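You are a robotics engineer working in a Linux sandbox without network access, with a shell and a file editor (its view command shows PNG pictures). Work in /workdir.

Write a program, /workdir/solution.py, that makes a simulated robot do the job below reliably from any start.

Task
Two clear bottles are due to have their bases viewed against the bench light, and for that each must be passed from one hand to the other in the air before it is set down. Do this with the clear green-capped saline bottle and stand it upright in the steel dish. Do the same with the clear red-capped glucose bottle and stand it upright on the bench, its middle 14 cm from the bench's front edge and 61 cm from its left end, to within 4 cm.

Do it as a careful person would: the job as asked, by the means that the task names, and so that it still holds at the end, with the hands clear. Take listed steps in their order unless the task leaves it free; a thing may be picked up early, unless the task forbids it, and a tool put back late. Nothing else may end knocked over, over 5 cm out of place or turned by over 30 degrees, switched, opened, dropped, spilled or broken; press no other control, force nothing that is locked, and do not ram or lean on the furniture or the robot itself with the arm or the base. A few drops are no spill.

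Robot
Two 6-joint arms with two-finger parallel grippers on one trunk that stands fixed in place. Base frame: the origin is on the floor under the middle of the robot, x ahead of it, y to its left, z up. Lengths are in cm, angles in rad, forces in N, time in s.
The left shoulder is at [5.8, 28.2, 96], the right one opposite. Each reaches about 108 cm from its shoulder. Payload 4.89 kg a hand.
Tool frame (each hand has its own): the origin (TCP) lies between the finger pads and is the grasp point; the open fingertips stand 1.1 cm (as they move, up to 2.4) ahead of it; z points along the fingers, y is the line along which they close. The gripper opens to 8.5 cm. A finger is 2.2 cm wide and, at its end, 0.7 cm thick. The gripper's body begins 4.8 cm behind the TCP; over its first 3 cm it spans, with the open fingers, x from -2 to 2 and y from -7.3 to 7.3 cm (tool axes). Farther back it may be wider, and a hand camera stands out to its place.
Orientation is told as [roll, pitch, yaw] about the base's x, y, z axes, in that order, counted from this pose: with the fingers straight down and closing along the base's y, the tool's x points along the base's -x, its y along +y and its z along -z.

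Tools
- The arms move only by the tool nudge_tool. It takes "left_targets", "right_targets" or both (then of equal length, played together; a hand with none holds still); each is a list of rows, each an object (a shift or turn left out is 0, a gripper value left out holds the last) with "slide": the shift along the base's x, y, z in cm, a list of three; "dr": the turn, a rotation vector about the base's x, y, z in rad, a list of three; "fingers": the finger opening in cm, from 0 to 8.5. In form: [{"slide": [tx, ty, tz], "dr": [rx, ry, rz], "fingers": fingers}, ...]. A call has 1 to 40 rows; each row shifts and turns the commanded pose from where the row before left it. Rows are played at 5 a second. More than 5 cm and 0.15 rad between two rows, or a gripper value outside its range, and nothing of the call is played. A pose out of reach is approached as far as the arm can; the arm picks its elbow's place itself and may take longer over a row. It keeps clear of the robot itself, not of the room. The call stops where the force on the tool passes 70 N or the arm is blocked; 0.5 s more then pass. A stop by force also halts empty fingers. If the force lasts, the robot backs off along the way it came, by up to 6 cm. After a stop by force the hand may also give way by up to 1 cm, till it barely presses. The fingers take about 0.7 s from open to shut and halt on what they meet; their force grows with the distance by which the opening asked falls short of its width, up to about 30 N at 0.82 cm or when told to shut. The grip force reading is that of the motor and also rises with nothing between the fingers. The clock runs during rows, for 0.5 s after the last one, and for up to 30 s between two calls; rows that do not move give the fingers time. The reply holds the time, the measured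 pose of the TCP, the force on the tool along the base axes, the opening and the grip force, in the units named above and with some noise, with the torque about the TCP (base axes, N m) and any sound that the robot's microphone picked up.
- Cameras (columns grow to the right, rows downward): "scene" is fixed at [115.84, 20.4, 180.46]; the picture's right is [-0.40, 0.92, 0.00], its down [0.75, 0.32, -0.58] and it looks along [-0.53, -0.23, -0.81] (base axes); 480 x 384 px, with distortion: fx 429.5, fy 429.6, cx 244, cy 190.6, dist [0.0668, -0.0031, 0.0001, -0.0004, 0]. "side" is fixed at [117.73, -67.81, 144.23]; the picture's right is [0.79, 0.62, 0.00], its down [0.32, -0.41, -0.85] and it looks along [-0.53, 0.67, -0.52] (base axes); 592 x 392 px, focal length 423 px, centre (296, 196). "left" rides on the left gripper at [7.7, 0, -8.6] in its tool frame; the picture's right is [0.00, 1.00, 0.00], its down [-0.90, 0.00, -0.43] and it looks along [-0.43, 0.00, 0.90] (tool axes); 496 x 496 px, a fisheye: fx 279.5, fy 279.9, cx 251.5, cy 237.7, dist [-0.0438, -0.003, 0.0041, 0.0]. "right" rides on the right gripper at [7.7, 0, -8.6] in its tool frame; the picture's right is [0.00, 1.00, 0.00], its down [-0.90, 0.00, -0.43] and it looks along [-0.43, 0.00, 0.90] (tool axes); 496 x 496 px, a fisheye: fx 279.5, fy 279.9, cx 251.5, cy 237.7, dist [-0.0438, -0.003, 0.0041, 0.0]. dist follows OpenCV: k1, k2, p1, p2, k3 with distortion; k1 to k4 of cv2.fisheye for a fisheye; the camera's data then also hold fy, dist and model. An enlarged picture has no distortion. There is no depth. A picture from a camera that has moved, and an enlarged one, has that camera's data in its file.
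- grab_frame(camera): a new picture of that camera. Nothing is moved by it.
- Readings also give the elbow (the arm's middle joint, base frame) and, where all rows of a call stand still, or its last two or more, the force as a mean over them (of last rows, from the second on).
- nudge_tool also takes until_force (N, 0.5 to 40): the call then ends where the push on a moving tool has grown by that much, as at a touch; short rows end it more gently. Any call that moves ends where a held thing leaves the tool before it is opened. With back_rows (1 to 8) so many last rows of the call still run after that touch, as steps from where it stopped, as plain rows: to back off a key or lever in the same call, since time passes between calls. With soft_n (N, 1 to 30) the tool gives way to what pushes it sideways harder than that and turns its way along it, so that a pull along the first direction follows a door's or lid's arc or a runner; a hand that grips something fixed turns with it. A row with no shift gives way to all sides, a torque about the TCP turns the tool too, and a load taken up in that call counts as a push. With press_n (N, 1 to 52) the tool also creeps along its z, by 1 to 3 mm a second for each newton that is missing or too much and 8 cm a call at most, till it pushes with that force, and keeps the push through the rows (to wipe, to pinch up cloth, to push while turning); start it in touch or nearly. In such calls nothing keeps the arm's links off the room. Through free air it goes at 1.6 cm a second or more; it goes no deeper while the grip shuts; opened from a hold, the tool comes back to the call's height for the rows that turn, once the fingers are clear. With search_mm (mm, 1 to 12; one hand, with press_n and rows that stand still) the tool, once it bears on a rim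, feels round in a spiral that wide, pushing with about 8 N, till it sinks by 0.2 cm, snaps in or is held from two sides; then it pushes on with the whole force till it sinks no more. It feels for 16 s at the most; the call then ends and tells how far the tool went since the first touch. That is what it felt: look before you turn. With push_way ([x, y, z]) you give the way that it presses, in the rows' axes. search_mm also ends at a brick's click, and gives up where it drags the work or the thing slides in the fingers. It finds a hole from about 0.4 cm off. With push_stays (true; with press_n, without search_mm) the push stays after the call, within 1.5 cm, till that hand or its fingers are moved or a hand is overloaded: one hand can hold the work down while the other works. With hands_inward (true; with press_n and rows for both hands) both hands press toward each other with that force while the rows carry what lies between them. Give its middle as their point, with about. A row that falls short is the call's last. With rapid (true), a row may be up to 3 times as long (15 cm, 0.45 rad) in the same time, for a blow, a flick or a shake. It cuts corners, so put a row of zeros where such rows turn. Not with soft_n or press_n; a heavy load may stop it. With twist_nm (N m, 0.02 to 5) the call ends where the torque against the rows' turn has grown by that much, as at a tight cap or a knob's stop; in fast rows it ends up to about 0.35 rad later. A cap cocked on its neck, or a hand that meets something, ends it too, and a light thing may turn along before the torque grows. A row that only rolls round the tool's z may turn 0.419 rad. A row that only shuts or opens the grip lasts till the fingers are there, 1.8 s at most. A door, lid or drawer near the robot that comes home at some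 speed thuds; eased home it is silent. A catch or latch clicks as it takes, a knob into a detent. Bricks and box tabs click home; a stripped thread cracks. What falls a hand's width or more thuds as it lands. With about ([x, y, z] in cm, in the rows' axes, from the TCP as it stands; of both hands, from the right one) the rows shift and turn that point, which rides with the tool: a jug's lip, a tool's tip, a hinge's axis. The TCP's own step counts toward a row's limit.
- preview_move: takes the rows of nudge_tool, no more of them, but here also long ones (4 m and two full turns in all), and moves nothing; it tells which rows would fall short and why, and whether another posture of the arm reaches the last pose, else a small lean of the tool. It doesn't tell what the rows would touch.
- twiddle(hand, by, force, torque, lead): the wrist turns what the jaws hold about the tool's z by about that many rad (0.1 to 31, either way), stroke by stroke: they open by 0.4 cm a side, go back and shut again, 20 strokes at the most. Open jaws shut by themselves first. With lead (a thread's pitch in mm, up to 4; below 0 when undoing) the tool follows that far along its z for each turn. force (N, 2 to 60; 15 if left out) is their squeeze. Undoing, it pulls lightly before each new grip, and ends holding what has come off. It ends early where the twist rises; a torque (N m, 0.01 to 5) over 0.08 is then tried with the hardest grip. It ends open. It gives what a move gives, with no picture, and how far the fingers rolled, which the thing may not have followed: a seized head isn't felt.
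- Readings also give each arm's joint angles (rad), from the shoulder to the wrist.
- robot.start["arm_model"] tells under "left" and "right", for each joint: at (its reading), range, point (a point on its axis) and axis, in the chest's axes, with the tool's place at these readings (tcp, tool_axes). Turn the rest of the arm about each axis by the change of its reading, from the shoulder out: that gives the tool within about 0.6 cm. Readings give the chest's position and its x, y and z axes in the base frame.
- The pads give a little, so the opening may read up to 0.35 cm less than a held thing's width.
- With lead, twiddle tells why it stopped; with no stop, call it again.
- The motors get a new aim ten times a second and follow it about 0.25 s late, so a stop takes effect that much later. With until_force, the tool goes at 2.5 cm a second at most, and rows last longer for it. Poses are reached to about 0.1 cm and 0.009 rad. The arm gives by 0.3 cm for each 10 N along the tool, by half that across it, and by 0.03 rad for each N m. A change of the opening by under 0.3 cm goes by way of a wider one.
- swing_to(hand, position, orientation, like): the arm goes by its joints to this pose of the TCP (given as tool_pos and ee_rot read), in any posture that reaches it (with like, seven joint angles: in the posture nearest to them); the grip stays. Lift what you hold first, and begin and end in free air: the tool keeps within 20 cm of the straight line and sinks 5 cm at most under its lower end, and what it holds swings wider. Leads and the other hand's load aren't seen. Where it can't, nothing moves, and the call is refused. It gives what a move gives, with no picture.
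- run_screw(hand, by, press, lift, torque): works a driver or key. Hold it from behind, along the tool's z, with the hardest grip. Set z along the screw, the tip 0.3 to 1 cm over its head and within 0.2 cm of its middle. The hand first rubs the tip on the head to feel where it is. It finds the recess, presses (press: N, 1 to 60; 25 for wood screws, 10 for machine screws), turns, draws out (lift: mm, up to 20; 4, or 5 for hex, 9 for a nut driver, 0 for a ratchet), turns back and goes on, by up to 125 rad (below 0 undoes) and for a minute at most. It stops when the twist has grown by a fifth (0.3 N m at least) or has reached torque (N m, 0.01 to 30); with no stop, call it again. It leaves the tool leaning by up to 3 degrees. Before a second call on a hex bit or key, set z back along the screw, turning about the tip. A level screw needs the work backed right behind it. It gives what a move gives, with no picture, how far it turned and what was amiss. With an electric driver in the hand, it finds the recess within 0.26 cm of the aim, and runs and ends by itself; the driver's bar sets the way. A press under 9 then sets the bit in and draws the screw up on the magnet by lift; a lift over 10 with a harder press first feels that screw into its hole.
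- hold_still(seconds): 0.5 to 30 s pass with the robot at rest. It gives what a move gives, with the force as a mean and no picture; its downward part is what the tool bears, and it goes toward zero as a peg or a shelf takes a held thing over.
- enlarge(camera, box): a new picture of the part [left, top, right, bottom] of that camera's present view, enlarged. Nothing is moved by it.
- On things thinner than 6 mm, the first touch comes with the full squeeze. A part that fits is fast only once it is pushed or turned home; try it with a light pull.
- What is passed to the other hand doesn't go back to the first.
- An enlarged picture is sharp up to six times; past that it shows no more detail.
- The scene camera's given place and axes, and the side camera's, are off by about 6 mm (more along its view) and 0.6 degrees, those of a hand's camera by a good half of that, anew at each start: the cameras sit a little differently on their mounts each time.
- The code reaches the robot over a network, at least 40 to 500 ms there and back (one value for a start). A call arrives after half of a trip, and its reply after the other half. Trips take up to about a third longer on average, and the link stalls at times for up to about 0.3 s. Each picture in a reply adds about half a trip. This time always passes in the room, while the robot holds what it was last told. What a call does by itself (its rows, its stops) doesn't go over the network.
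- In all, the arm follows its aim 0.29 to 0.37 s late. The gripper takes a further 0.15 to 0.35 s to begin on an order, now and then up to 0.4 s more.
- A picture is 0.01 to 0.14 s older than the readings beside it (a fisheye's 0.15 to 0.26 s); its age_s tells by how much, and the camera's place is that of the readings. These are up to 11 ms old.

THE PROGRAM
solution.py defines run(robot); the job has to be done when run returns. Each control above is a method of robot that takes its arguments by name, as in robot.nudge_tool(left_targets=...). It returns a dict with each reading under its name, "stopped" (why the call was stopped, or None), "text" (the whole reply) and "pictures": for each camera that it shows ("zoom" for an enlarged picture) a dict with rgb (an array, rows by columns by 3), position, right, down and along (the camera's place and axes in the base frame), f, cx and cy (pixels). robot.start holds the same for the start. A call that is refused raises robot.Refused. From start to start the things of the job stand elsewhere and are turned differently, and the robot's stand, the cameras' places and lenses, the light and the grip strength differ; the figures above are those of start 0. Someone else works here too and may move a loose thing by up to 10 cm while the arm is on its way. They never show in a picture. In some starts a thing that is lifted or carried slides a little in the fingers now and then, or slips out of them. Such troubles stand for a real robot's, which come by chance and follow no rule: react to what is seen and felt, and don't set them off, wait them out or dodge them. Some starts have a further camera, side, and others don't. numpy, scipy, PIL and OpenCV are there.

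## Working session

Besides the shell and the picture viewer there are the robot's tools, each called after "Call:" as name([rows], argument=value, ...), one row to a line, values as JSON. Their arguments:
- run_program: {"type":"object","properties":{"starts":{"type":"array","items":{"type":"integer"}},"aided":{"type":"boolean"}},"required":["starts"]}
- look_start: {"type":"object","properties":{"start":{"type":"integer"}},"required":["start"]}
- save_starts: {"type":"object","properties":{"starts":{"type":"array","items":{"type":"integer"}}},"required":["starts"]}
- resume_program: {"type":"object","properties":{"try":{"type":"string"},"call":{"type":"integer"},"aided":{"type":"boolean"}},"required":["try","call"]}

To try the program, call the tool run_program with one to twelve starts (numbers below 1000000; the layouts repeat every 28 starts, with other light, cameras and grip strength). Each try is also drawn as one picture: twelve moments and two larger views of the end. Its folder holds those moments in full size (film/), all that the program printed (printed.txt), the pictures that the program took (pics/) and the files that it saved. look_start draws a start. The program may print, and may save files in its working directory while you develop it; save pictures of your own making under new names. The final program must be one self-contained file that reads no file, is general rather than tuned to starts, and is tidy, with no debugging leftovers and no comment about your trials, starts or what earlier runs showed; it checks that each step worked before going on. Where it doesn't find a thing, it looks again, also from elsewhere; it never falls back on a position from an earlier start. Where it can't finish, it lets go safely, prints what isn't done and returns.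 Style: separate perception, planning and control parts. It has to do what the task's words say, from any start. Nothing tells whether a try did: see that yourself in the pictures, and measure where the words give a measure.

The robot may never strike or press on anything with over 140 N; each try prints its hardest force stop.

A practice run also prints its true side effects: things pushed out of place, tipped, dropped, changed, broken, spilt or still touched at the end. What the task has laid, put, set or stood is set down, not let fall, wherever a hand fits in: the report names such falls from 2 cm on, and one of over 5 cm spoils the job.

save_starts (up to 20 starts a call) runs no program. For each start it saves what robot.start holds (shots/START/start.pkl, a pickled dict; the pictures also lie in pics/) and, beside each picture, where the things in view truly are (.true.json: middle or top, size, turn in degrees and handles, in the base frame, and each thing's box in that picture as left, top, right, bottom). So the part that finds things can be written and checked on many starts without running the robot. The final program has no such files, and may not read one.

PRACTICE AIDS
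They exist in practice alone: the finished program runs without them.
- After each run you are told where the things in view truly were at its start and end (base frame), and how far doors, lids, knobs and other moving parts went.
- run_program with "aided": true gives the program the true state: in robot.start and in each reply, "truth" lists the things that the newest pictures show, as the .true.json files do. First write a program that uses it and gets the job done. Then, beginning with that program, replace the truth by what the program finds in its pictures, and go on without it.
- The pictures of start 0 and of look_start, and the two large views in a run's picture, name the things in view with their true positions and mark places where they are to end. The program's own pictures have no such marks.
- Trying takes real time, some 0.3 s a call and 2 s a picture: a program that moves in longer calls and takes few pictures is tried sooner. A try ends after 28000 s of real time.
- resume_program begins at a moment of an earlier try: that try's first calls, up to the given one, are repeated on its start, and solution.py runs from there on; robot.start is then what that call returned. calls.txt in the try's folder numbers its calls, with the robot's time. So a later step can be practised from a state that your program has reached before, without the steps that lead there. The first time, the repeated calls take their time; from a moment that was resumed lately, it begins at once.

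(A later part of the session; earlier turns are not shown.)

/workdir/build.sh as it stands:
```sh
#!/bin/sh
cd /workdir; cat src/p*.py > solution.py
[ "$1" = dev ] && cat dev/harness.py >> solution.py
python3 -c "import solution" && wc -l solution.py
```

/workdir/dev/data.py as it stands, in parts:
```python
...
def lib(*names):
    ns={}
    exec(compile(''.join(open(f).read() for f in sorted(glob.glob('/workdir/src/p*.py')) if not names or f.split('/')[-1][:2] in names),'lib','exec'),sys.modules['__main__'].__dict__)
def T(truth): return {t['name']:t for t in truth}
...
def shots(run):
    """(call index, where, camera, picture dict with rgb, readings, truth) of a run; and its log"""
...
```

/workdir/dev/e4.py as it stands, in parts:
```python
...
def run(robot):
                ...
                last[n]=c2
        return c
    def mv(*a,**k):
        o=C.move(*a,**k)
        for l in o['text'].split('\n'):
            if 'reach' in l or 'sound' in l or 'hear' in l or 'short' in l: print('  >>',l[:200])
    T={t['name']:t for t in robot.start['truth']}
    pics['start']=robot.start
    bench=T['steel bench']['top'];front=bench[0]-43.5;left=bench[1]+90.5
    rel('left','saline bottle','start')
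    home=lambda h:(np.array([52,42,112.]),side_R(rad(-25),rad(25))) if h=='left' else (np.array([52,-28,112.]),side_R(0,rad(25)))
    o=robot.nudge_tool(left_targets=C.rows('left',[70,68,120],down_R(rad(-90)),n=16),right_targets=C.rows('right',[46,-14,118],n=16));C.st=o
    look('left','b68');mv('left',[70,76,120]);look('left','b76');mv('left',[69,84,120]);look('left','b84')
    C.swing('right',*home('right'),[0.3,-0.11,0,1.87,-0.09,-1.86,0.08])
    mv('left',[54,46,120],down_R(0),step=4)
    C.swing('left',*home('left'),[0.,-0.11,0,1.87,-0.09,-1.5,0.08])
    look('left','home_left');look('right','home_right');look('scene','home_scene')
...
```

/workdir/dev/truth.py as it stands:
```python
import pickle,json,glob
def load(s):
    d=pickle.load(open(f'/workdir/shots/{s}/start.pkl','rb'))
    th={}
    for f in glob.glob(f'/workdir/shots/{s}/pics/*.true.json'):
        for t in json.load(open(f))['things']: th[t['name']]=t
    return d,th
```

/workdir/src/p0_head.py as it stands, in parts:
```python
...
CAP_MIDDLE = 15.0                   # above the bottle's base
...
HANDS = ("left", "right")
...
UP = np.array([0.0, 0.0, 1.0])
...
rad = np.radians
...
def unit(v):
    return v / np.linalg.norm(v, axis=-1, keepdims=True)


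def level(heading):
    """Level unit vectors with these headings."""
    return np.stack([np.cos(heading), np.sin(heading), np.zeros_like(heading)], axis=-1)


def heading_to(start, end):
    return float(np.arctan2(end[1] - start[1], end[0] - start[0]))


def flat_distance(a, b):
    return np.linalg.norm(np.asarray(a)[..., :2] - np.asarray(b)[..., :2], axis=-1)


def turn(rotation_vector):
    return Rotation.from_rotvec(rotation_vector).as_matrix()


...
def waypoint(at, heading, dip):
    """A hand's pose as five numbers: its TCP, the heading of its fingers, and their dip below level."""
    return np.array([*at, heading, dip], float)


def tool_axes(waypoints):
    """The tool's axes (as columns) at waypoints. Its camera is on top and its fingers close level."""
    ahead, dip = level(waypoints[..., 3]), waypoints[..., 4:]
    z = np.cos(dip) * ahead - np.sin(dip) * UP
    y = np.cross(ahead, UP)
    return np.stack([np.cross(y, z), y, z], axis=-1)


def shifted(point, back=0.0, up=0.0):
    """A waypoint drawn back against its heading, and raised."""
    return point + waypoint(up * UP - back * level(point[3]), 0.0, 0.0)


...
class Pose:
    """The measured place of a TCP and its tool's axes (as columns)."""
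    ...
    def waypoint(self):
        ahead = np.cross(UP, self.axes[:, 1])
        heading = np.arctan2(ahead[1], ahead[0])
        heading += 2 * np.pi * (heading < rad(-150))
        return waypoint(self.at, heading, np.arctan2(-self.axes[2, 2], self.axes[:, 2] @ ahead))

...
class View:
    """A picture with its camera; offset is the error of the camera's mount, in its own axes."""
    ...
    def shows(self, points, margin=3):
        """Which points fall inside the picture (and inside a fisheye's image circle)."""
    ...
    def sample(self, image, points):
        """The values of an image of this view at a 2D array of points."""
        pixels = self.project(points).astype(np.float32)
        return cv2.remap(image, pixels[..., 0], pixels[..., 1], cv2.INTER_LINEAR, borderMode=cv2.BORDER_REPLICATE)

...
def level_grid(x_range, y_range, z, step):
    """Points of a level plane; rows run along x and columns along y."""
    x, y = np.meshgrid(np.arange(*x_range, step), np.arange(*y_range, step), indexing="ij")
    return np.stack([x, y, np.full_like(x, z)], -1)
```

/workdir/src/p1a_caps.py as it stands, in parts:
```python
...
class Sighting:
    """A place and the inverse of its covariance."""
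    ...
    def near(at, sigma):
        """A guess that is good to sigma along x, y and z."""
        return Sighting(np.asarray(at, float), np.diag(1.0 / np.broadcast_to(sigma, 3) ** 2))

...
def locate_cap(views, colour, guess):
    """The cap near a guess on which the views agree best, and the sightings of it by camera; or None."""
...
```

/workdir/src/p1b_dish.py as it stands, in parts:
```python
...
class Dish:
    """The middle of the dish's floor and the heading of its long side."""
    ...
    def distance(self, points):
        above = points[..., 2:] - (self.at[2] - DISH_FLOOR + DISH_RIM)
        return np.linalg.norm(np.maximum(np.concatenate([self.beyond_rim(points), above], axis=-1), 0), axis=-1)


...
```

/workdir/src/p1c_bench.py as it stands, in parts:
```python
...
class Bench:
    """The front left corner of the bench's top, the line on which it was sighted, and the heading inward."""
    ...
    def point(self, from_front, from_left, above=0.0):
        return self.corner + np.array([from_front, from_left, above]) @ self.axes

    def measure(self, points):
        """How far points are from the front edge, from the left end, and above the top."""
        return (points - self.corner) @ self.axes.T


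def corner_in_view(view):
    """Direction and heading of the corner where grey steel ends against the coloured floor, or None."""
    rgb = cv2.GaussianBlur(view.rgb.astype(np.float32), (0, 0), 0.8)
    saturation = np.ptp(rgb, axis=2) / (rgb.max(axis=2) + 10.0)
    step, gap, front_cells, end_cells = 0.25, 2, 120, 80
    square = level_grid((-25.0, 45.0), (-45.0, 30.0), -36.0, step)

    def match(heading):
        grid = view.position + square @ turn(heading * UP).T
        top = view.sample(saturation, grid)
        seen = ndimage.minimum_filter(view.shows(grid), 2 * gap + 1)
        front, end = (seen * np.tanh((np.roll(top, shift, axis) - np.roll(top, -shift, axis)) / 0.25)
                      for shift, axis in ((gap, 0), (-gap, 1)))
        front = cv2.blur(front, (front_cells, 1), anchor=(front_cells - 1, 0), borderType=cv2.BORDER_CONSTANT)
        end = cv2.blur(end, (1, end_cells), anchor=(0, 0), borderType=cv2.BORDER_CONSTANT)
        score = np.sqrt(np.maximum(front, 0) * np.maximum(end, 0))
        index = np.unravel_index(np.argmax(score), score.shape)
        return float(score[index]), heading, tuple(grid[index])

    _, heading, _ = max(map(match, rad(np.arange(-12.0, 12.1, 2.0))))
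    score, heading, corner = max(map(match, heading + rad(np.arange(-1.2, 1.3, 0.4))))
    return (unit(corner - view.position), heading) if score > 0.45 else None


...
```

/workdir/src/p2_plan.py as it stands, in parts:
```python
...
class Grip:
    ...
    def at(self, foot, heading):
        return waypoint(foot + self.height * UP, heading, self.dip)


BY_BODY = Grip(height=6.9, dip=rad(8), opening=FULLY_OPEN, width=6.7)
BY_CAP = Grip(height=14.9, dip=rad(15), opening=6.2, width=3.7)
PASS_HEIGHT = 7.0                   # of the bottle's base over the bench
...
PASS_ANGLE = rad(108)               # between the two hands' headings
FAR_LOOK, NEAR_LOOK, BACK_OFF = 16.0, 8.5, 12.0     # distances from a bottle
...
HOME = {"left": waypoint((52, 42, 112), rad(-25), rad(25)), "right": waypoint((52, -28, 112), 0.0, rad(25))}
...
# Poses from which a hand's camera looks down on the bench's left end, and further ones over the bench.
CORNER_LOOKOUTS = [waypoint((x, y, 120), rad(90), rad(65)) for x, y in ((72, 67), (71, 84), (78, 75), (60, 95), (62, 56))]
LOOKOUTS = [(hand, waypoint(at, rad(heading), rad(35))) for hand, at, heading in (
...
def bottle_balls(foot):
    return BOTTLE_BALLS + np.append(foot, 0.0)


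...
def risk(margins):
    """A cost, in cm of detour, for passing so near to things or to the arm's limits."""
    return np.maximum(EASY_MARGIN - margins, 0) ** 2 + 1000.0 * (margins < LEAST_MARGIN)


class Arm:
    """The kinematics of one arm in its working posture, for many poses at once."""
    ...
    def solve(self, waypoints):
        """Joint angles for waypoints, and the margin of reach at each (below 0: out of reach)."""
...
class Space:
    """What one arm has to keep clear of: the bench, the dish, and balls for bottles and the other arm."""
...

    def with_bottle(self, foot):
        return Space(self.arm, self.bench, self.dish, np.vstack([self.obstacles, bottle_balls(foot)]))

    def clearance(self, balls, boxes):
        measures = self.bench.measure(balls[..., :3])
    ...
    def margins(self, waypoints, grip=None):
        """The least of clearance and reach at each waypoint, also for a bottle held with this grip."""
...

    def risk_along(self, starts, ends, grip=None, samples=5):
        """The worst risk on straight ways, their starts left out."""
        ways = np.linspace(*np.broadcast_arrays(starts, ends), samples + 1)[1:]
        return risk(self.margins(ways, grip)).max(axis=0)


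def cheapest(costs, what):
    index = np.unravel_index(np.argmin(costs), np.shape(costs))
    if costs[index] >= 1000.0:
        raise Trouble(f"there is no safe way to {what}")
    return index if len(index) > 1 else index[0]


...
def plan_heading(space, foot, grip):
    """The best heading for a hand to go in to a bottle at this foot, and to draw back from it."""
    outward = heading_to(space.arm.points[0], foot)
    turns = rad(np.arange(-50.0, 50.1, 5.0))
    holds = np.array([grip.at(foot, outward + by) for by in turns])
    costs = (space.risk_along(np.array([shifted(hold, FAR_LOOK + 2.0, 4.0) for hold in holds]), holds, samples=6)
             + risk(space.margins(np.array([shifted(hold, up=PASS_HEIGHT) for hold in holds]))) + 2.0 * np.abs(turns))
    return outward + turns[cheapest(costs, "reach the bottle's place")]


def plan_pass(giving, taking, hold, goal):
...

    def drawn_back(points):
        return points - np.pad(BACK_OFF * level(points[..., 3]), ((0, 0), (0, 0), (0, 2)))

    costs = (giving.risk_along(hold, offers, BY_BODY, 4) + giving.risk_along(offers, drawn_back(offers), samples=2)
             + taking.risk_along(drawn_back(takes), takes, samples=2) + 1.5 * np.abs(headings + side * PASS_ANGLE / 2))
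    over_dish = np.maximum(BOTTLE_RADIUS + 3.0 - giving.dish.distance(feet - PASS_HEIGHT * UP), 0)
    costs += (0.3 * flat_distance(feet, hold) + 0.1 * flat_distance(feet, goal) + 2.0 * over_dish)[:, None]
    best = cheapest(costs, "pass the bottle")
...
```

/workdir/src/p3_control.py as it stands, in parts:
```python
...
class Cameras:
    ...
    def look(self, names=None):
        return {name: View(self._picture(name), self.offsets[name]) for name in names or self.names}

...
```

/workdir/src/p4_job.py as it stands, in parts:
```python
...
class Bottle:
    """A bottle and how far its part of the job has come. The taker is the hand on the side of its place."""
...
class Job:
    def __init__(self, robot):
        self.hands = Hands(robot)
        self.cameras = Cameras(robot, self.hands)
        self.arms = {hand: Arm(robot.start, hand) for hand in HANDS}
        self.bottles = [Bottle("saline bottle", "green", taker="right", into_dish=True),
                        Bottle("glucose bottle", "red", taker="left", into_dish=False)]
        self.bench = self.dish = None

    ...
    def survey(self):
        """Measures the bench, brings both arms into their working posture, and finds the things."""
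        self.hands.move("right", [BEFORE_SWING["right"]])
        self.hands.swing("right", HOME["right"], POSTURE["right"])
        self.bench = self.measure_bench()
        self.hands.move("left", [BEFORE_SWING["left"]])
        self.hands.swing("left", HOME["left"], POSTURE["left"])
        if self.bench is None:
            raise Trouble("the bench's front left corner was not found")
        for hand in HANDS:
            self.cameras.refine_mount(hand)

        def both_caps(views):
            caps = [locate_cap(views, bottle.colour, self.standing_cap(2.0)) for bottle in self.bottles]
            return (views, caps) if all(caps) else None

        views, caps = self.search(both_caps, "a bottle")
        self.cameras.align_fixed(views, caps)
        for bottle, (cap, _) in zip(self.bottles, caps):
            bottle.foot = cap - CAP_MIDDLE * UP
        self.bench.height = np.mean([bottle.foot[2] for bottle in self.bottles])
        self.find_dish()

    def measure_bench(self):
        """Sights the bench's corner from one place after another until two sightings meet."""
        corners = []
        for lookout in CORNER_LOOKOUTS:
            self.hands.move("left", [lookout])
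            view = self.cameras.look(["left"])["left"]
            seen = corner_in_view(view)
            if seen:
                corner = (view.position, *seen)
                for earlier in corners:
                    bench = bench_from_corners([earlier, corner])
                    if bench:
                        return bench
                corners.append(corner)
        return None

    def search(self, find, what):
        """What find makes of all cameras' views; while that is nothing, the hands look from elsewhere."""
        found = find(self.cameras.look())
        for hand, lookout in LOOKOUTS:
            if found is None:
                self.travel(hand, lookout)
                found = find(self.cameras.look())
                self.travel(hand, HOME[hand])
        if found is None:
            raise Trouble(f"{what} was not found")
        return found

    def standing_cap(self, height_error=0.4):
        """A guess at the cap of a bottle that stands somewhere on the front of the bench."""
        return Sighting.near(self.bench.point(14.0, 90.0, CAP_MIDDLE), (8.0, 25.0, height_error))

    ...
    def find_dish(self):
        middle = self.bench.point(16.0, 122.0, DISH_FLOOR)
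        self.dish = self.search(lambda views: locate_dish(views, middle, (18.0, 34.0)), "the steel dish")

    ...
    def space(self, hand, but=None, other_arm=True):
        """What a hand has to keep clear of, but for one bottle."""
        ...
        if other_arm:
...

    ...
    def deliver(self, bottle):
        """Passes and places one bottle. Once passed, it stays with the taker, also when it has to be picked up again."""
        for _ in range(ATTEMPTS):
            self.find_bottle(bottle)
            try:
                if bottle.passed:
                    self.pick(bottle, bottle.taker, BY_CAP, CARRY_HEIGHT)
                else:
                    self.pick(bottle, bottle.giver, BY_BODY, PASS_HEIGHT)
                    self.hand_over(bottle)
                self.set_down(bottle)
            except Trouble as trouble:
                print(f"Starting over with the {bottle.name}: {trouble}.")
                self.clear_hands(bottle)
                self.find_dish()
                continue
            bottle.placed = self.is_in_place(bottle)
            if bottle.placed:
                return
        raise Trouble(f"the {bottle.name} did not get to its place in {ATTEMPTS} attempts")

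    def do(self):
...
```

```bash
cd /workdir; cat > dev/fake.py <<'E'
"""Kinematic dry runs of the real Job logic with truth for perception."""
import sys,glob,os,io,contextlib,time
sys.path.insert(0,'/workdir/dev')
from data import *
import truth as TR
lib()
np.set_printoptions(precision=1,suppress=True,linewidth=200)
class FH(Hands):
    def __init__(s,job): s.j=job; s.w={h:HOME[h].copy() for h in HANDS}; s.o=dict.fromkeys(HANDS,8.5); s.shut=dict.fromkeys(HANDS,False); s.held={}; s.least=(99,''); s.dist=0
    def pose(s,h): return Pose(s.w[h][:3].copy(),tool_axes(s.w[h]))
    def where(s,h): return s.w[h].copy()
    def joints(s,h): return s.j.arms[h].solve(s.w[h][None])[0][0]
    def opening(s,h): return s.o[h]
    def move(s,h,route,pace=None):
        for e in route:
            e=e.copy(); j=s.j; way=np.linspace(s.w[h],e,12)
            balls=[bottle_balls(f) for n,f in j.true.items() if n!=j.active]
            m=Space(j.arms[h],j.bench,j.dish,np.vstack(balls)).margins(way).min()
            s.least=min(s.least,(round(m,1),sys._getframe(2).f_code.co_name+':'+j.active[:1]+h[0]))
            if h in s.held: j.true[s.held[h]]=j.true[s.held[h]]+e[:3]-s.w[h][:3]; s.dist+=np.linalg.norm(e[:3]-s.w[h][:3])
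            s.w[h]=e
    def feel(s,h,end,step,force=5):
        if h in s.held: s.move(h,[shifted(s.w[h],up=90.2-s.j.true[s.held[h]][2])]); return True
        s.move(h,[end]); return False
    def open(s,h,o=8.5): s.o[h]=o; s.shut[h]=False; s.held.pop(h,None)
    def close(s,h): s.shut[h]=True; s.held[h]=s.j.active; s.o[h]=6.7 if s.w[h][2]-s.j.true[s.j.active][2]<10 else 3.7
class FJ(Job):
    def __init__(s,start,bench,dish,true):
        s.arms={h:Arm(start,h) for h in HANDS}; s.hands=FH(s); s.true=true; s.B,s.D=bench,dish
        s.bottles=[Bottle("saline bottle","green",taker="right",into_dish=True),Bottle("glucose bottle","red",taker="left",into_dish=False)]
        s.cameras=type('C',(),{'fixed':[]}); s.active='saline bottle'
    def survey(s):
        s.bench,s.dish=s.B,s.D
        for b in s.bottles: b.foot=s.true[b.name].copy()
    def find_bottle(s,b): b.foot=s.true[b.name].copy(); s.active=b.name
    def find_dish(s): pass
    def dish_has_moved(s,c): return False
    def cap_near(s,b,*a): return s.true[b.name]+CAP_MIDDLE*UP
def case(seed,moved):
    st,th=TR.load(seed%28); rng=np.random.default_rng(seed); top=th['steel bench']['top']
    bench=Bench(np.array([top[0]-43.5,top[1]+90.5,90.]),-UP,0.)
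    for _ in range(200):
        P={n:np.array([*th[n]['centre'][:2],90.]) for n in('saline bottle','glucose bottle','steel dish')}
        who=list(P)[seed//28%3]
        if moved: P[who]+=rng.uniform(5,10)*level(np.array(rng.uniform(0,6.28)))
        dish=Dish(P['steel dish']+0.4*UP,rad(th['steel dish']['turn_deg'] if 'turn_deg' in th['steel dish'] else th['steel dish']['yaw']))
        f=[P['saline bottle'],P['glucose bottle']]
        if all(4<bench.measure(p)[0]<23 and dish.distance(p)>4.5 for p in f) and flat_distance(*f)>9 and 7<bench.measure(dish.at)[0]<21: break
    P.pop('steel dish'); P0={k:v.copy() for k,v in P.items()}
    j=FJ(st,bench,dish,P); out=io.StringIO()
    with contextlib.redirect_stdout(out):
        try: j.do()
        except Trouble as t: print(t)
    lines=list(dict.fromkeys(out.getvalue().strip().split('\n')))
    return all(b.placed for b in j.bottles),j.hands.least,j.hands.dist,f"{who[:3] if moved else ''} corner{bench.corner[:2]} s{P0['saline bottle'][:2]} g{P0['glucose bottle'][:2]} d{dish.at[:2]} "+' | '.join(l.replace('Starting over with the ','').replace('there is no safe way to ','no:') for l in lines[:2])[:90]
if __name__=='__main__':
    import multiprocessing as mp
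    moved=int(sys.argv[1]); N=int(sys.argv[2]); t=time.time()
    with mp.Pool(2) as p: R=p.starmap(case,[(s,moved) for s in range(N)])
    print('ok',sum(r[0] for r in R),'of',N,'least pct',np.percentile([r[1][0] for r in R],[0,10,25,50]),'carry',np.mean([r[2] for r in R]).round(),f'{time.time()-t:.0f}s')
    for s,r in enumerate(R):
        if not r[0] or r[1][0]<float(sys.argv[3]) or not r[3].endswith('] '): print(s,r[0],float(r[1][0]),r[1][1],r[3])
E
python3 -c "
import sys;sys.path.insert(0,'dev');import truth;print(truth.load(0)[1]['steel dish'])"
```

```text
{'name': 'steel dish', 'centre': [79.3, -25.6, 91.0], 'size': [15.0, 26.0, 2.0], 'yaw': -175.0, 'tilt': 0, 'foot_top_z': [90.0, 92.0], 'box': [-20, 252, 62, 328]}
```

```bash
cd /workdir; sed -i "s/rad(th\['steel dish'\]\['turn_deg'\] if 'turn_deg' in th\['steel dish'\] else th\['steel dish'\]\['yaw'\])/rad(th['steel dish']['yaw']+90)/" dev/fake.py; export OMP_NUM_THREADS=1 OPENBLAS_NUM_THREADS=1; python3 dev/fake.py 0 28 1.5 2>&1 | cut -c1-200 | head -20;  python3 dev/fake.py 1 168 0.3 2>&1 | cut -c1-200 | head -40
```

```text
ok 28 of 28 least pct [0.3 1.8 2.8 3.8] carry 72.0 9s
2 True 0.3 hand_over:sr  corner[65. 90.] s[77.5 -8.9] g[74.2 10.9] d[ 74.8 -35. ] 
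5 True 0.9 hand_over:sr  corner[60. 90.] s[72.8 -8.2] g[71.6  8.3] d[ 73.3 -46.5] 
ok 156 of 168 least pct [0.  0.9 2.  3.3] carry 74.0 61s
10 False 99.0  sal corner[65. 95.] s[84.7  3.7] g[81.5 14. ] d[ 75.3 -33.7] saline bottle: no:move the hand there. | the saline bottle did not get to its place in 8 a
30 False 2.2 clear_hands:sl glu corner[65. 90.] s[77.5 -8.9] g[69.6  7.9] d[ 74.8 -35. ] saline bottle: no:move the hand there. | the saline bottle did not get to its place in 8 a
31 False 4.1 go_home:sl glu corner[ 65. 100.] s[72.3 -0.6] g[84.6 25.5] d[ 73. -33.] glucose bottle: no:reach the bottle's place. | the glucose bottle did not get to its place
40 False 0.0 clear_hands:sl glu corner[70. 95.] s[79.1 -6.4] g[75.6  6.4] d[ 82.1 -36. ] saline bottle: no:move the hand there. | the saline bottle did not get to its place in 8 a
47 False 99.0  glu corner[70. 90.] s[ 82. -10.] g[78.9  0.8] d[ 78.2 -29.8] saline bottle: no:reach the bottle's place. | the saline bottle did not get to its place i
48 False 1.8 clear_hands:sl glu corner[60. 90.] s[ 72. -10.] g[68.6  4.4] d[ 72.2 -31.1] saline bottle: no:move the hand there. | the saline bottle did not get to its place in 8 a
98 False 3.9 clear_hands:sl sal corner[65. 95.] s[ 85.4 -11.7] g[81.2 13.2] d[ 75.  -42.3] saline bottle: no:move the hand there. | the saline bottle did not get to its place in 8 a
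119 False 1.9 pick:sl glu corner[70. 95.] s[84.5 -5.4] g[79.6  6.9] d[ 82.5 -33.7] saline bottle: no:move the hand there. | the saline bottle did not get to its place in 8 a
120 False 3.8 set_down:sr glu corner[70. 95.] s[82.7 -6.8] g[91.9 17.2] d[ 79.8 -32.7] glucose bottle: no:reach the bottle's place. | the glucose bottle did not get to its place
121 False 4.1 go_home:sl glu corner[ 70. 100.] s[84. -1.] g[82.3 27.4] d[ 81.2 -22.5] glucose bottle: no:reach the bottle's place. | the glucose bottle did not get to its place
130 False 4.1 go_home:sl glu corner[ 70. 100.] s[82.  0.] g[91.5 23.6] d[ 81.1 -34.4] glucose bottle: no:reach the bottle's place. | the glucose bottle did not get to its place
139 False 2.2 clear_hands:sl glu corner[70. 95.] s[85.3 -5.3] g[75.9 10.3] d[ 85.2 -28.4] saline bottle: no:move the hand there. | the saline bottle did not get to its place in 8 a
```

```bash
cd /workdir; ls src dev; export OMP_NUM_THREADS=1 OPENBLAS_NUM_THREADS=1; cat > /tmp/p3.py <<'E'
import sys
sys.path.insert(0,'/workdir/dev')
from data import *
import truth as TR
lib()
np.set_printoptions(precision=1,suppress=True,linewidth=200)
st,th=TR.load(3); arm=Arm(st,'right')
for foot in ([84.6,25.5,90],[91.9,17.2,90],[82.3,27.4,90],[83,21,90]):
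    foot=np.array(foot,float); out=heading_to(arm.points[0],foot)
    for dip in (8,):
        W=np.array([waypoint(foot+6.9*UP,out+rad(t),rad(dip)) for t in range(-50,51,10)])
        j,r=arm.solve(W); print(foot,dip,r, j[np.argmax(r)].round(2))
E
python3 /tmp/p3.py 2>&1 | head
```

```text
dev:
an.py
base.py
data.py
e1.py
e2.py
e3.py
e4.py
fake.py
gm.py
harness.py
mont.py
t_col.py
truth.py

src:
p0_head.py
p1a_caps.py
p1b_dish.py
p1c_bench.py
p2_plan.py
p3_control.py
p4_job.py
[84.6 25.5 90. ] 8 [-55.2 -41.4 -31.9 -29.4   0.7   2.   -0.3 -25.8 -33.9 -41.4 -52.9] [ 0.5  1.3  0.   0.2 -0.2 -1.4 -0. ]
[91.9 17.2 90. ] 8 [-56.8 -43.8 -33.2  -9.3  -8.2  -3.7 -11.7  -5.6 -37.1 -41.3 -53.2] [ 0.4  1.4  0.   0.  -0.3 -1.4 -0. ]
[82.3 27.4 90. ] 8 [-52.8 -40.7  -6.7 -13.    2.    2.8   1.8 -21.5 -33.  -38.6 -52.2] [ 0.6  1.2  0.   0.3 -0.1 -1.4 -0. ]
[83. 21. 90.] 8 [-28.5 -19.    1.6   4.9   6.1   6.5   6.    4.6  -1.4  -9.8 -42.1] [ 0.5  1.1  0.   0.7  0.  -1.4 -0. ]
```

```bash
cd /workdir; export OMP_NUM_THREADS=1 OPENBLAS_NUM_THREADS=1; cat > /tmp/p4.py <<'E'
import sys
sys.path.insert(0,'/workdir/dev')
from data import *
import truth as TR
lib()
np.set_printoptions(precision=1,suppress=True,linewidth=200)
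st,th=TR.load(2); arms={h:Arm(st,h) for h in HANDS}
bench=Bench(np.array([65,90,90.]),-UP,0.); dish=Dish(np.array([74.8,-35,90.4]),0.1)
glu=bottle_balls(np.array([74.2,10.9,90]))
G=Space(arms['left'],bench,dish,glu);Tk=Space(arms['right'],bench,dish,glu)
hs=np.arange(-24,-85,-10);print(hs)
for x in (72,77.5,85):
  for y in (-17,-13,-9,-5,-1):
    f=np.array([x,y,97.])
    o=np.array([BY_BODY.at(f,rad(h)) for h in hs]); t=np.array([BY_CAP.at(f,rad(h+108)) for h in hs])
    db=lambda P:np.array([shifted(p,12) for p in P])
    print(x,y,'give',G.margins(np.linspace(o,db(o),3)).min(0),'take',Tk.margins(np.linspace(t,db(t),3)).min(0))
E
python3 /tmp/p4.py 2>&1 | head -20
```

```text
[-24 -34 -44 -54 -64 -74 -84]
72 -17 give [10.7 11.1  9.1  7.5  5.6  2.3 -1.8] take [-20.3 -11.2  -4.6  -2.7   5.   10.2   9.6]
72 -13 give [11.8 10.8  8.5  5.8  3.   0.3 -2.7] take [-18.4  -6.8  -2.7   1.5   7.9  10.3  10. ]
72 -9 give [ 8.9  7.5  5.8  3.5  0.8 -1.6 -4.1] take [-15.6  -1.8   2.    5.9  10.2  10.6  10.4]
72 -5 give [ 5.2  4.6  2.9  1.3 -0.4 -2.5 -2.6] take [-12.1   1.3   6.3   9.2  10.3  10.8  10.5]
72 -1 give [ 1.9  1.2  0.7 -0.5 -2.5 -3.9 -2.9] take [-7.9  3.1  7.4  9.3  8.6  8.   7.5]
77.5 -17 give [ 8.9  7.7  6.1  5.2  1.9 -2.4 -5.6] take [-21.9 -12.1  -4.8  -2.9   2.1   8.3  10.8]
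77.5 -13 give [ 8.8  7.5  5.1  2.1 -0.2 -3.8 -5.3] take [-20.6  -7.6  -2.4   1.6   6.2  10.3  10.7]
77.5 -9 give [ 6.6  4.8  2.  -0.4 -3.6 -3.7 -4.5] take [-18.8  -3.    2.1   5.9   9.6  10.3  10.6]
77.5 -5 give [ 3.1  1.5 -0.2 -2.3 -2.6 -5.2 -4.9] take [-16.2   0.6   5.9   8.6   9.6  10.2  10.1]
77.5 -1 give [ 0.2 -1.6 -3.5 -2.8 -3.8 -4.8 -4. ] take [-12.9   2.2   6.8   7.9   7.4   7.1   6.9]
85 -17 give [  3.5   2.8   2.2   0.1  -4.4 -12.5 -39.1] take [-31.1 -16.5  -5.7  -2.6   2.    3.2   3.9]
85 -13 give [  3.5   2.8   2.   -1.9  -4.8  -7.7 -31.2] take [-29.5 -12.6  -2.1   1.7   2.7   3.2   3.9]
85 -9 give [  3.5   1.1  -1.7  -3.8  -5.2  -4.2 -24.9] take [-29.9  -9.5   1.9   2.2   2.7   3.2   3.9]
85 -5 give [  0.3  -2.1  -3.7  -4.7  -3.4  -2.9 -20.9] take [-31.1  -9.8   1.9   2.2   2.7   3.2   3.9]
85 -1 give [ -2.5  -2.6  -5.   -4.7  -2.9  -2.1 -19.4] take [-33.1 -13.1   1.9   2.2   2.7   3.2   3.9]
```

```bash
cd /workdir; python3 - <<'E'
def sub(f,a,b):
    s=open(f).read(); assert s.count(a)==1,(f,a,s.count(a)); open(f,'w').write(s.replace(a,b))
B='src/p1c_bench.py'
s=open(B).read(); s=s[:s.index('def corner_in_view')]+'''def locate_bench(view):
    """The bench, by the corner where its grey steel ends against the coloured floor; or None.

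    One view gives only the line of sight to the corner: the height is a first guess. From in front
    of the bench its lower shelf passes for its edge, so only a sighting from above it counts.
    """
    rgb = cv2.GaussianBlur(view.rgb.astype(np.float32), (0, 0), 0.8)
    saturation = np.ptp(rgb, axis=2) / (rgb.max(axis=2) + 10.0)
    step, gap, front_cells, end_cells = 0.25, 2, 120, 80
    square = level_grid((-25.0, 45.0), (-45.0, 30.0), -38.0, step)

    def match(heading):
        grid = view.position + square @ turn(heading * UP).T
        top = view.sample(saturation, grid)
        seen = ndimage.minimum_filter(view.shows(grid), 2 * gap + 1)
        front, end = (seen * np.tanh((np.roll(top, shift, axis) - np.roll(top, -shift, axis)) / 0.25)
                      for shift, axis in ((gap, 0), (-gap, 1)))
        front = cv2.blur(front, (front_cells, 1), anchor=(front_cells - 1, 0), borderType=cv2.BORDER_CONSTANT)
        end = cv2.blur(end, (1, end_cells), anchor=(0, 0), borderType=cv2.BORDER_CONSTANT)
        score = np.sqrt(np.maximum(front, 0) * np.maximum(end, 0))
        index = np.unravel_index(np.argmax(score), score.shape)
        return float(score[index]), heading, tuple(grid[index])

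    _, heading, _ = max(map(match, rad(np.arange(-12.0, 12.1, 2.0))))
    score, heading, corner = max(map(match, heading + rad(np.arange(-1.2, 1.3, 0.4))))
    bench = Bench(np.array(corner), unit(corner - view.position), heading)
    return bench if score > 0.45 and bench.measure(view.position)[0] > -2.0 else None
'''
open(B,'w').write(s)
P='src/p2_plan.py'
sub(P,'((72, 67), (71, 84), (78, 75), (60, 95), (62, 56))','((70, 88), (74, 82), (63, 96), (77, 74), (66, 66))')
sub(P,'''    def risk_along(self, starts, ends, grip=None, samples=5):
        """The worst risk on straight ways, their starts left out."""
        ways = np.linspace(*np.broadcast_arrays(starts, ends), samples + 1)[1:]
        return risk(self.margins(ways, grip)).max(axis=0)
''','''    def risk_along(self, starts, ends, grip=None, samples=5):
        """The worst risk on straight ways, their starts left out."""
        ways = np.linspace(*np.broadcast_arrays(starts, ends), samples + 1)[1:]
        return risk(self.margins(ways, grip)).max(axis=0)

    def risk_behind(self, holds, back, up=0.0):
        """The worst risk at holds and on the straight ways in to them."""
        ways = np.linspace(holds, shifted(holds, back, up), int(back / 4.0) + 1)
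        return risk(self.margins(ways)).max(axis=0)
''')
sub(P,'''    costs = (space.risk_along(np.array([shifted(hold, FAR_LOOK + 2.0, 4.0) for hold in holds]), holds, samples=6)
             + risk(space.margins(np.array([shifted(hold, up=PASS_HEIGHT) for hold in holds]))) + 2.0 * np.abs(turns))
''','''    costs = (space.risk_behind(holds, FAR_LOOK + 1.0, 4.0) + risk(space.margins(shifted(holds, up=PASS_HEIGHT)))
             + 2.0 * np.abs(turns))
''')
sub(P,'''
    def drawn_back(points):
        return points - np.pad(BACK_OFF * level(points[..., 3]), ((0, 0), (0, 0), (0, 2)))

    costs = (giving.risk_along(hold, offers, BY_BODY, 4) + giving.risk_along(offers, drawn_back(offers), samples=2)
             + taking.risk_along(drawn_back(takes), takes, samples=2) + 1.5 * np.abs(headings + side * PASS_ANGLE / 2))
''','''    costs = (giving.risk_along(hold, offers, BY_BODY, 4) + giving.risk_behind(offers, BACK_OFF)
             + taking.risk_behind(takes, NEAR_LOOK + 2.0) + 1.5 * np.abs(headings + side * PASS_ANGLE / 2))
''')
sub(P,'''    def with_bottle(self, foot):
        return Space(self.arm, self.bench, self.dish, np.vstack([self.obstacles, bottle_balls(foot)]))

''','')
sub('src/p0_head.py','''def shifted(point, back=0.0, up=0.0):
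    """A waypoint drawn back against its heading, and raised."""
    return point + waypoint(up * UP - back * level(point[3]), 0.0, 0.0)
''','''def shifted(waypoints, back=0.0, up=0.0):
    """Waypoints drawn back against their headings, and raised."""
    moved = np.array(waypoints, float)
    moved[..., :3] += up * UP - back * level(moved[..., 3])
    return moved
''')
J='src/p4_job.py'
s=open(J).read(); a=s.index('    def measure_bench'); b=s.index('    def search(')
s=s[:a]+'''    def find_bench(self):
        """Looks down on the bench's left end from one place after another."""
        for lookout in CORNER_LOOKOUTS:
            self.hands.move("left", [lookout])
            bench = locate_bench(self.cameras.look(["left"])["left"])
            if bench:
                return bench
        return None

'''+s[b:]
open(J,'w').write(s)
sub(J,'self.measure_bench()','self.find_bench()')
sub(J,'''            caps = [locate_cap(views, bottle.colour, self.standing_cap(2.0)) for bottle in self.bottles]
            return (views, caps) if all(caps) else None
''','''            caps = [locate_cap(views, bottle.colour, self.standing_cap(5.0)) for bottle in self.bottles]
            return (views, caps) if all(caps) and np.ptp([cap[2] for cap, _ in caps]) < 2.0 else None
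''')
E
./build.sh dev; export OMP_NUM_THREADS=1 OPENBLAS_NUM_THREADS=1; python3 dev/fake.py 0 28 2.0 2>&1 | cut -c1-200 | head -20;  python3 dev/fake.py 1 168 0.3 2>&1 | cut -c1-180 | head -30
cat > /tmp/s1.py <<'E'
import sys,glob,os
sys.path.insert(0,'/workdir/dev')
from data import *
lib('p0','p1','p2')
np.set_printoptions(precision=1,suppress=True,linewidth=200)
for f in sorted(glob.glob('/workdir/runs/0[01][089]*/log.pkl')):
    run_=f.split('/')[-2]; S,L=shots(run_); V={}
    for i,where,c,p,st,th in S:
        if 'search' in where and c not in V and len(V)<len(L['offsets']): V[c]=View(p,L['offsets'][c] if c in HANDS else np.zeros(3)); t=th
    if not V: continue
    b=t['steel bench']['top']; line=''
    for dz in(-8,3,10):
      for use in (V,{k:v for k,v in V.items() if k!='side'}):
        g=Sighting.near((b[0]-43.5+14,b[1],105+dz),(8,25,5.))
        r=[locate_cap(use,col,g) for col in('green','red')]
        e=[np.array(t[n]['centre'])+7*UP-x[0] if x else np.full(3,99.) for n,x in zip(('saline bottle','glucose bottle'),r)]
        line+=f' {max(np.linalg.norm(x[:2]) for x in e):.1f}/{np.mean([x[2] for x in e]):.1f}/{abs(e[0][2]-e[1][2]):.1f}'
    print(run_,line)
E
python3 /tmp/s1.py 2>&1 | head -24
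```

```text
1186 solution.py
ok 28 of 28 least pct [3.2 3.4 3.7 4. ] carry 74.0 13s
ok 163 of 168 least pct [0.1 2.7 3.5 3.8] carry 75.0 67s
31 False 4.1 go_home:sl glu corner[ 65. 100.] s[72.3 -0.6] g[84.6 25.5] d[ 73. -33.] glucose bottle: no:reach the bottle's place. | the glucose bottle did not get to its place
40 True 0.1 hand_over:sr glu corner[70. 95.] s[79.1 -6.4] g[75.6  6.4] d[ 82.1 -36. ] 
47 False 99.0  glu corner[70. 90.] s[ 82. -10.] g[78.9  0.8] d[ 78.2 -29.8] saline bottle: no:reach the bottle's place. | the saline bottle did not get to its place i
120 False 3.8 set_down:sr glu corner[70. 95.] s[82.7 -6.8] g[91.9 17.2] d[ 79.8 -32.7] glucose bottle: no:reach the bottle's place. | the glucose bottle did not get to its place
121 False 4.1 go_home:sl glu corner[ 70. 100.] s[84. -1.] g[82.3 27.4] d[ 81.2 -22.5] glucose bottle: no:reach the bottle's place. | the glucose bottle did not get to its place
130 False 4.1 go_home:sl glu corner[ 70. 100.] s[82.  0.] g[91.5 23.6] d[ 81.1 -34.4] glucose bottle: no:reach the bottle's place. | the glucose bottle did not get to its place
008_start0  0.2/0.1/0.0 0.2/0.1/0.0 0.2/0.0/0.0 0.2/0.1/0.0 0.2/0.0/0.0 0.2/0.0/0.0
008_start9  0.3/0.2/0.0 0.3/0.2/0.0 0.3/0.1/0.0 0.3/0.1/0.0 0.3/0.1/0.0 0.3/0.1/0.0
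009_start15  0.3/-0.2/0.0 0.3/-0.2/0.0 0.3/-0.2/0.0 0.3/-0.2/0.0 0.3/-0.2/0.0 0.3/-0.2/0.0
009_start17  0.3/0.0/0.2 0.3/0.0/0.2 0.3/-0.0/0.2 0.2/-0.0/0.1 0.2/-0.0/0.2 0.2/-0.0/0.1
009_start19  0.1/-0.0/0.1 0.1/-0.0/0.1 0.1/-0.0/0.1 0.1/-0.0/0.1 0.1/-0.1/0.1 0.1/-0.1/0.1
009_start20  0.1/0.1/0.1 0.1/0.1/0.1 0.1/0.1/0.1 0.1/0.1/0.1 0.1/0.1/0.1 0.1/0.1/0.1
009_start22  0.3/0.0/0.2 0.3/0.0/0.2 0.5/-0.1/0.3 0.5/-0.1/0.3 0.6/-0.1/0.4 0.6/-0.1/0.4
009_start23  0.1/-0.0/0.1 0.1/0.0/0.1 0.1/-0.0/0.1 0.1/-0.0/0.1 0.1/-0.0/0.1 0.1/-0.0/0.1
009_start24  0.4/-0.1/0.0 0.4/-0.1/0.0 0.4/-0.2/0.0 0.4/-0.2/0.0 0.4/-0.2/0.0 0.4/-0.2/0.0
009_start26  0.2/-0.2/0.1 0.2/-0.2/0.1 0.2/-0.2/0.1 0.2/-0.2/0.1 0.1/-0.2/0.1 0.2/-0.2/0.1
009_start27  0.3/0.1/0.2 0.3/0.1/0.2 0.3/0.1/0.2 0.2/0.1/0.2 0.3/0.0/0.2 0.2/0.0/0.2
009_start28  0.2/0.0/0.2 0.2/0.0/0.2 0.2/-0.0/0.2 0.2/-0.0/0.2 0.2/-0.0/0.2 0.2/-0.0/0.2
009_start29  0.2/0.0/0.0 0.2/0.0/0.0 0.2/-0.0/0.0 0.2/-0.0/0.0 0.2/-0.0/0.0 0.2/-0.0/0.0
009_start30  0.2/0.0/0.1 0.2/0.0/0.1 0.2/0.0/0.1 0.2/0.0/0.1 0.2/-0.0/0.1 0.2/-0.0/0.1
010_start26  0.2/-0.2/0.1 0.2/-0.2/0.1 0.1/-0.2/0.1 0.2/-0.2/0.1 0.1/-0.2/0.1 0.1/-0.2/0.1
010_start29  0.2/0.0/0.0 0.2/0.0/0.0 0.2/-0.0/0.0 0.2/0.0/0.0 0.2/-0.0/0.0 0.2/-0.0/0.0
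010_start30  0.2/0.0/0.1 0.2/0.0/0.1 0.2/-0.0/0.1 0.2/-0.0/0.1 0.2/-0.0/0.1 0.2/-0.0/0.1
010_start33  0.2/-0.1/0.1 0.2/-0.1/0.1 0.2/-0.1/0.1 0.2/-0.1/0.1 0.2/-0.1/0.1 0.2/-0.1/0.1
```

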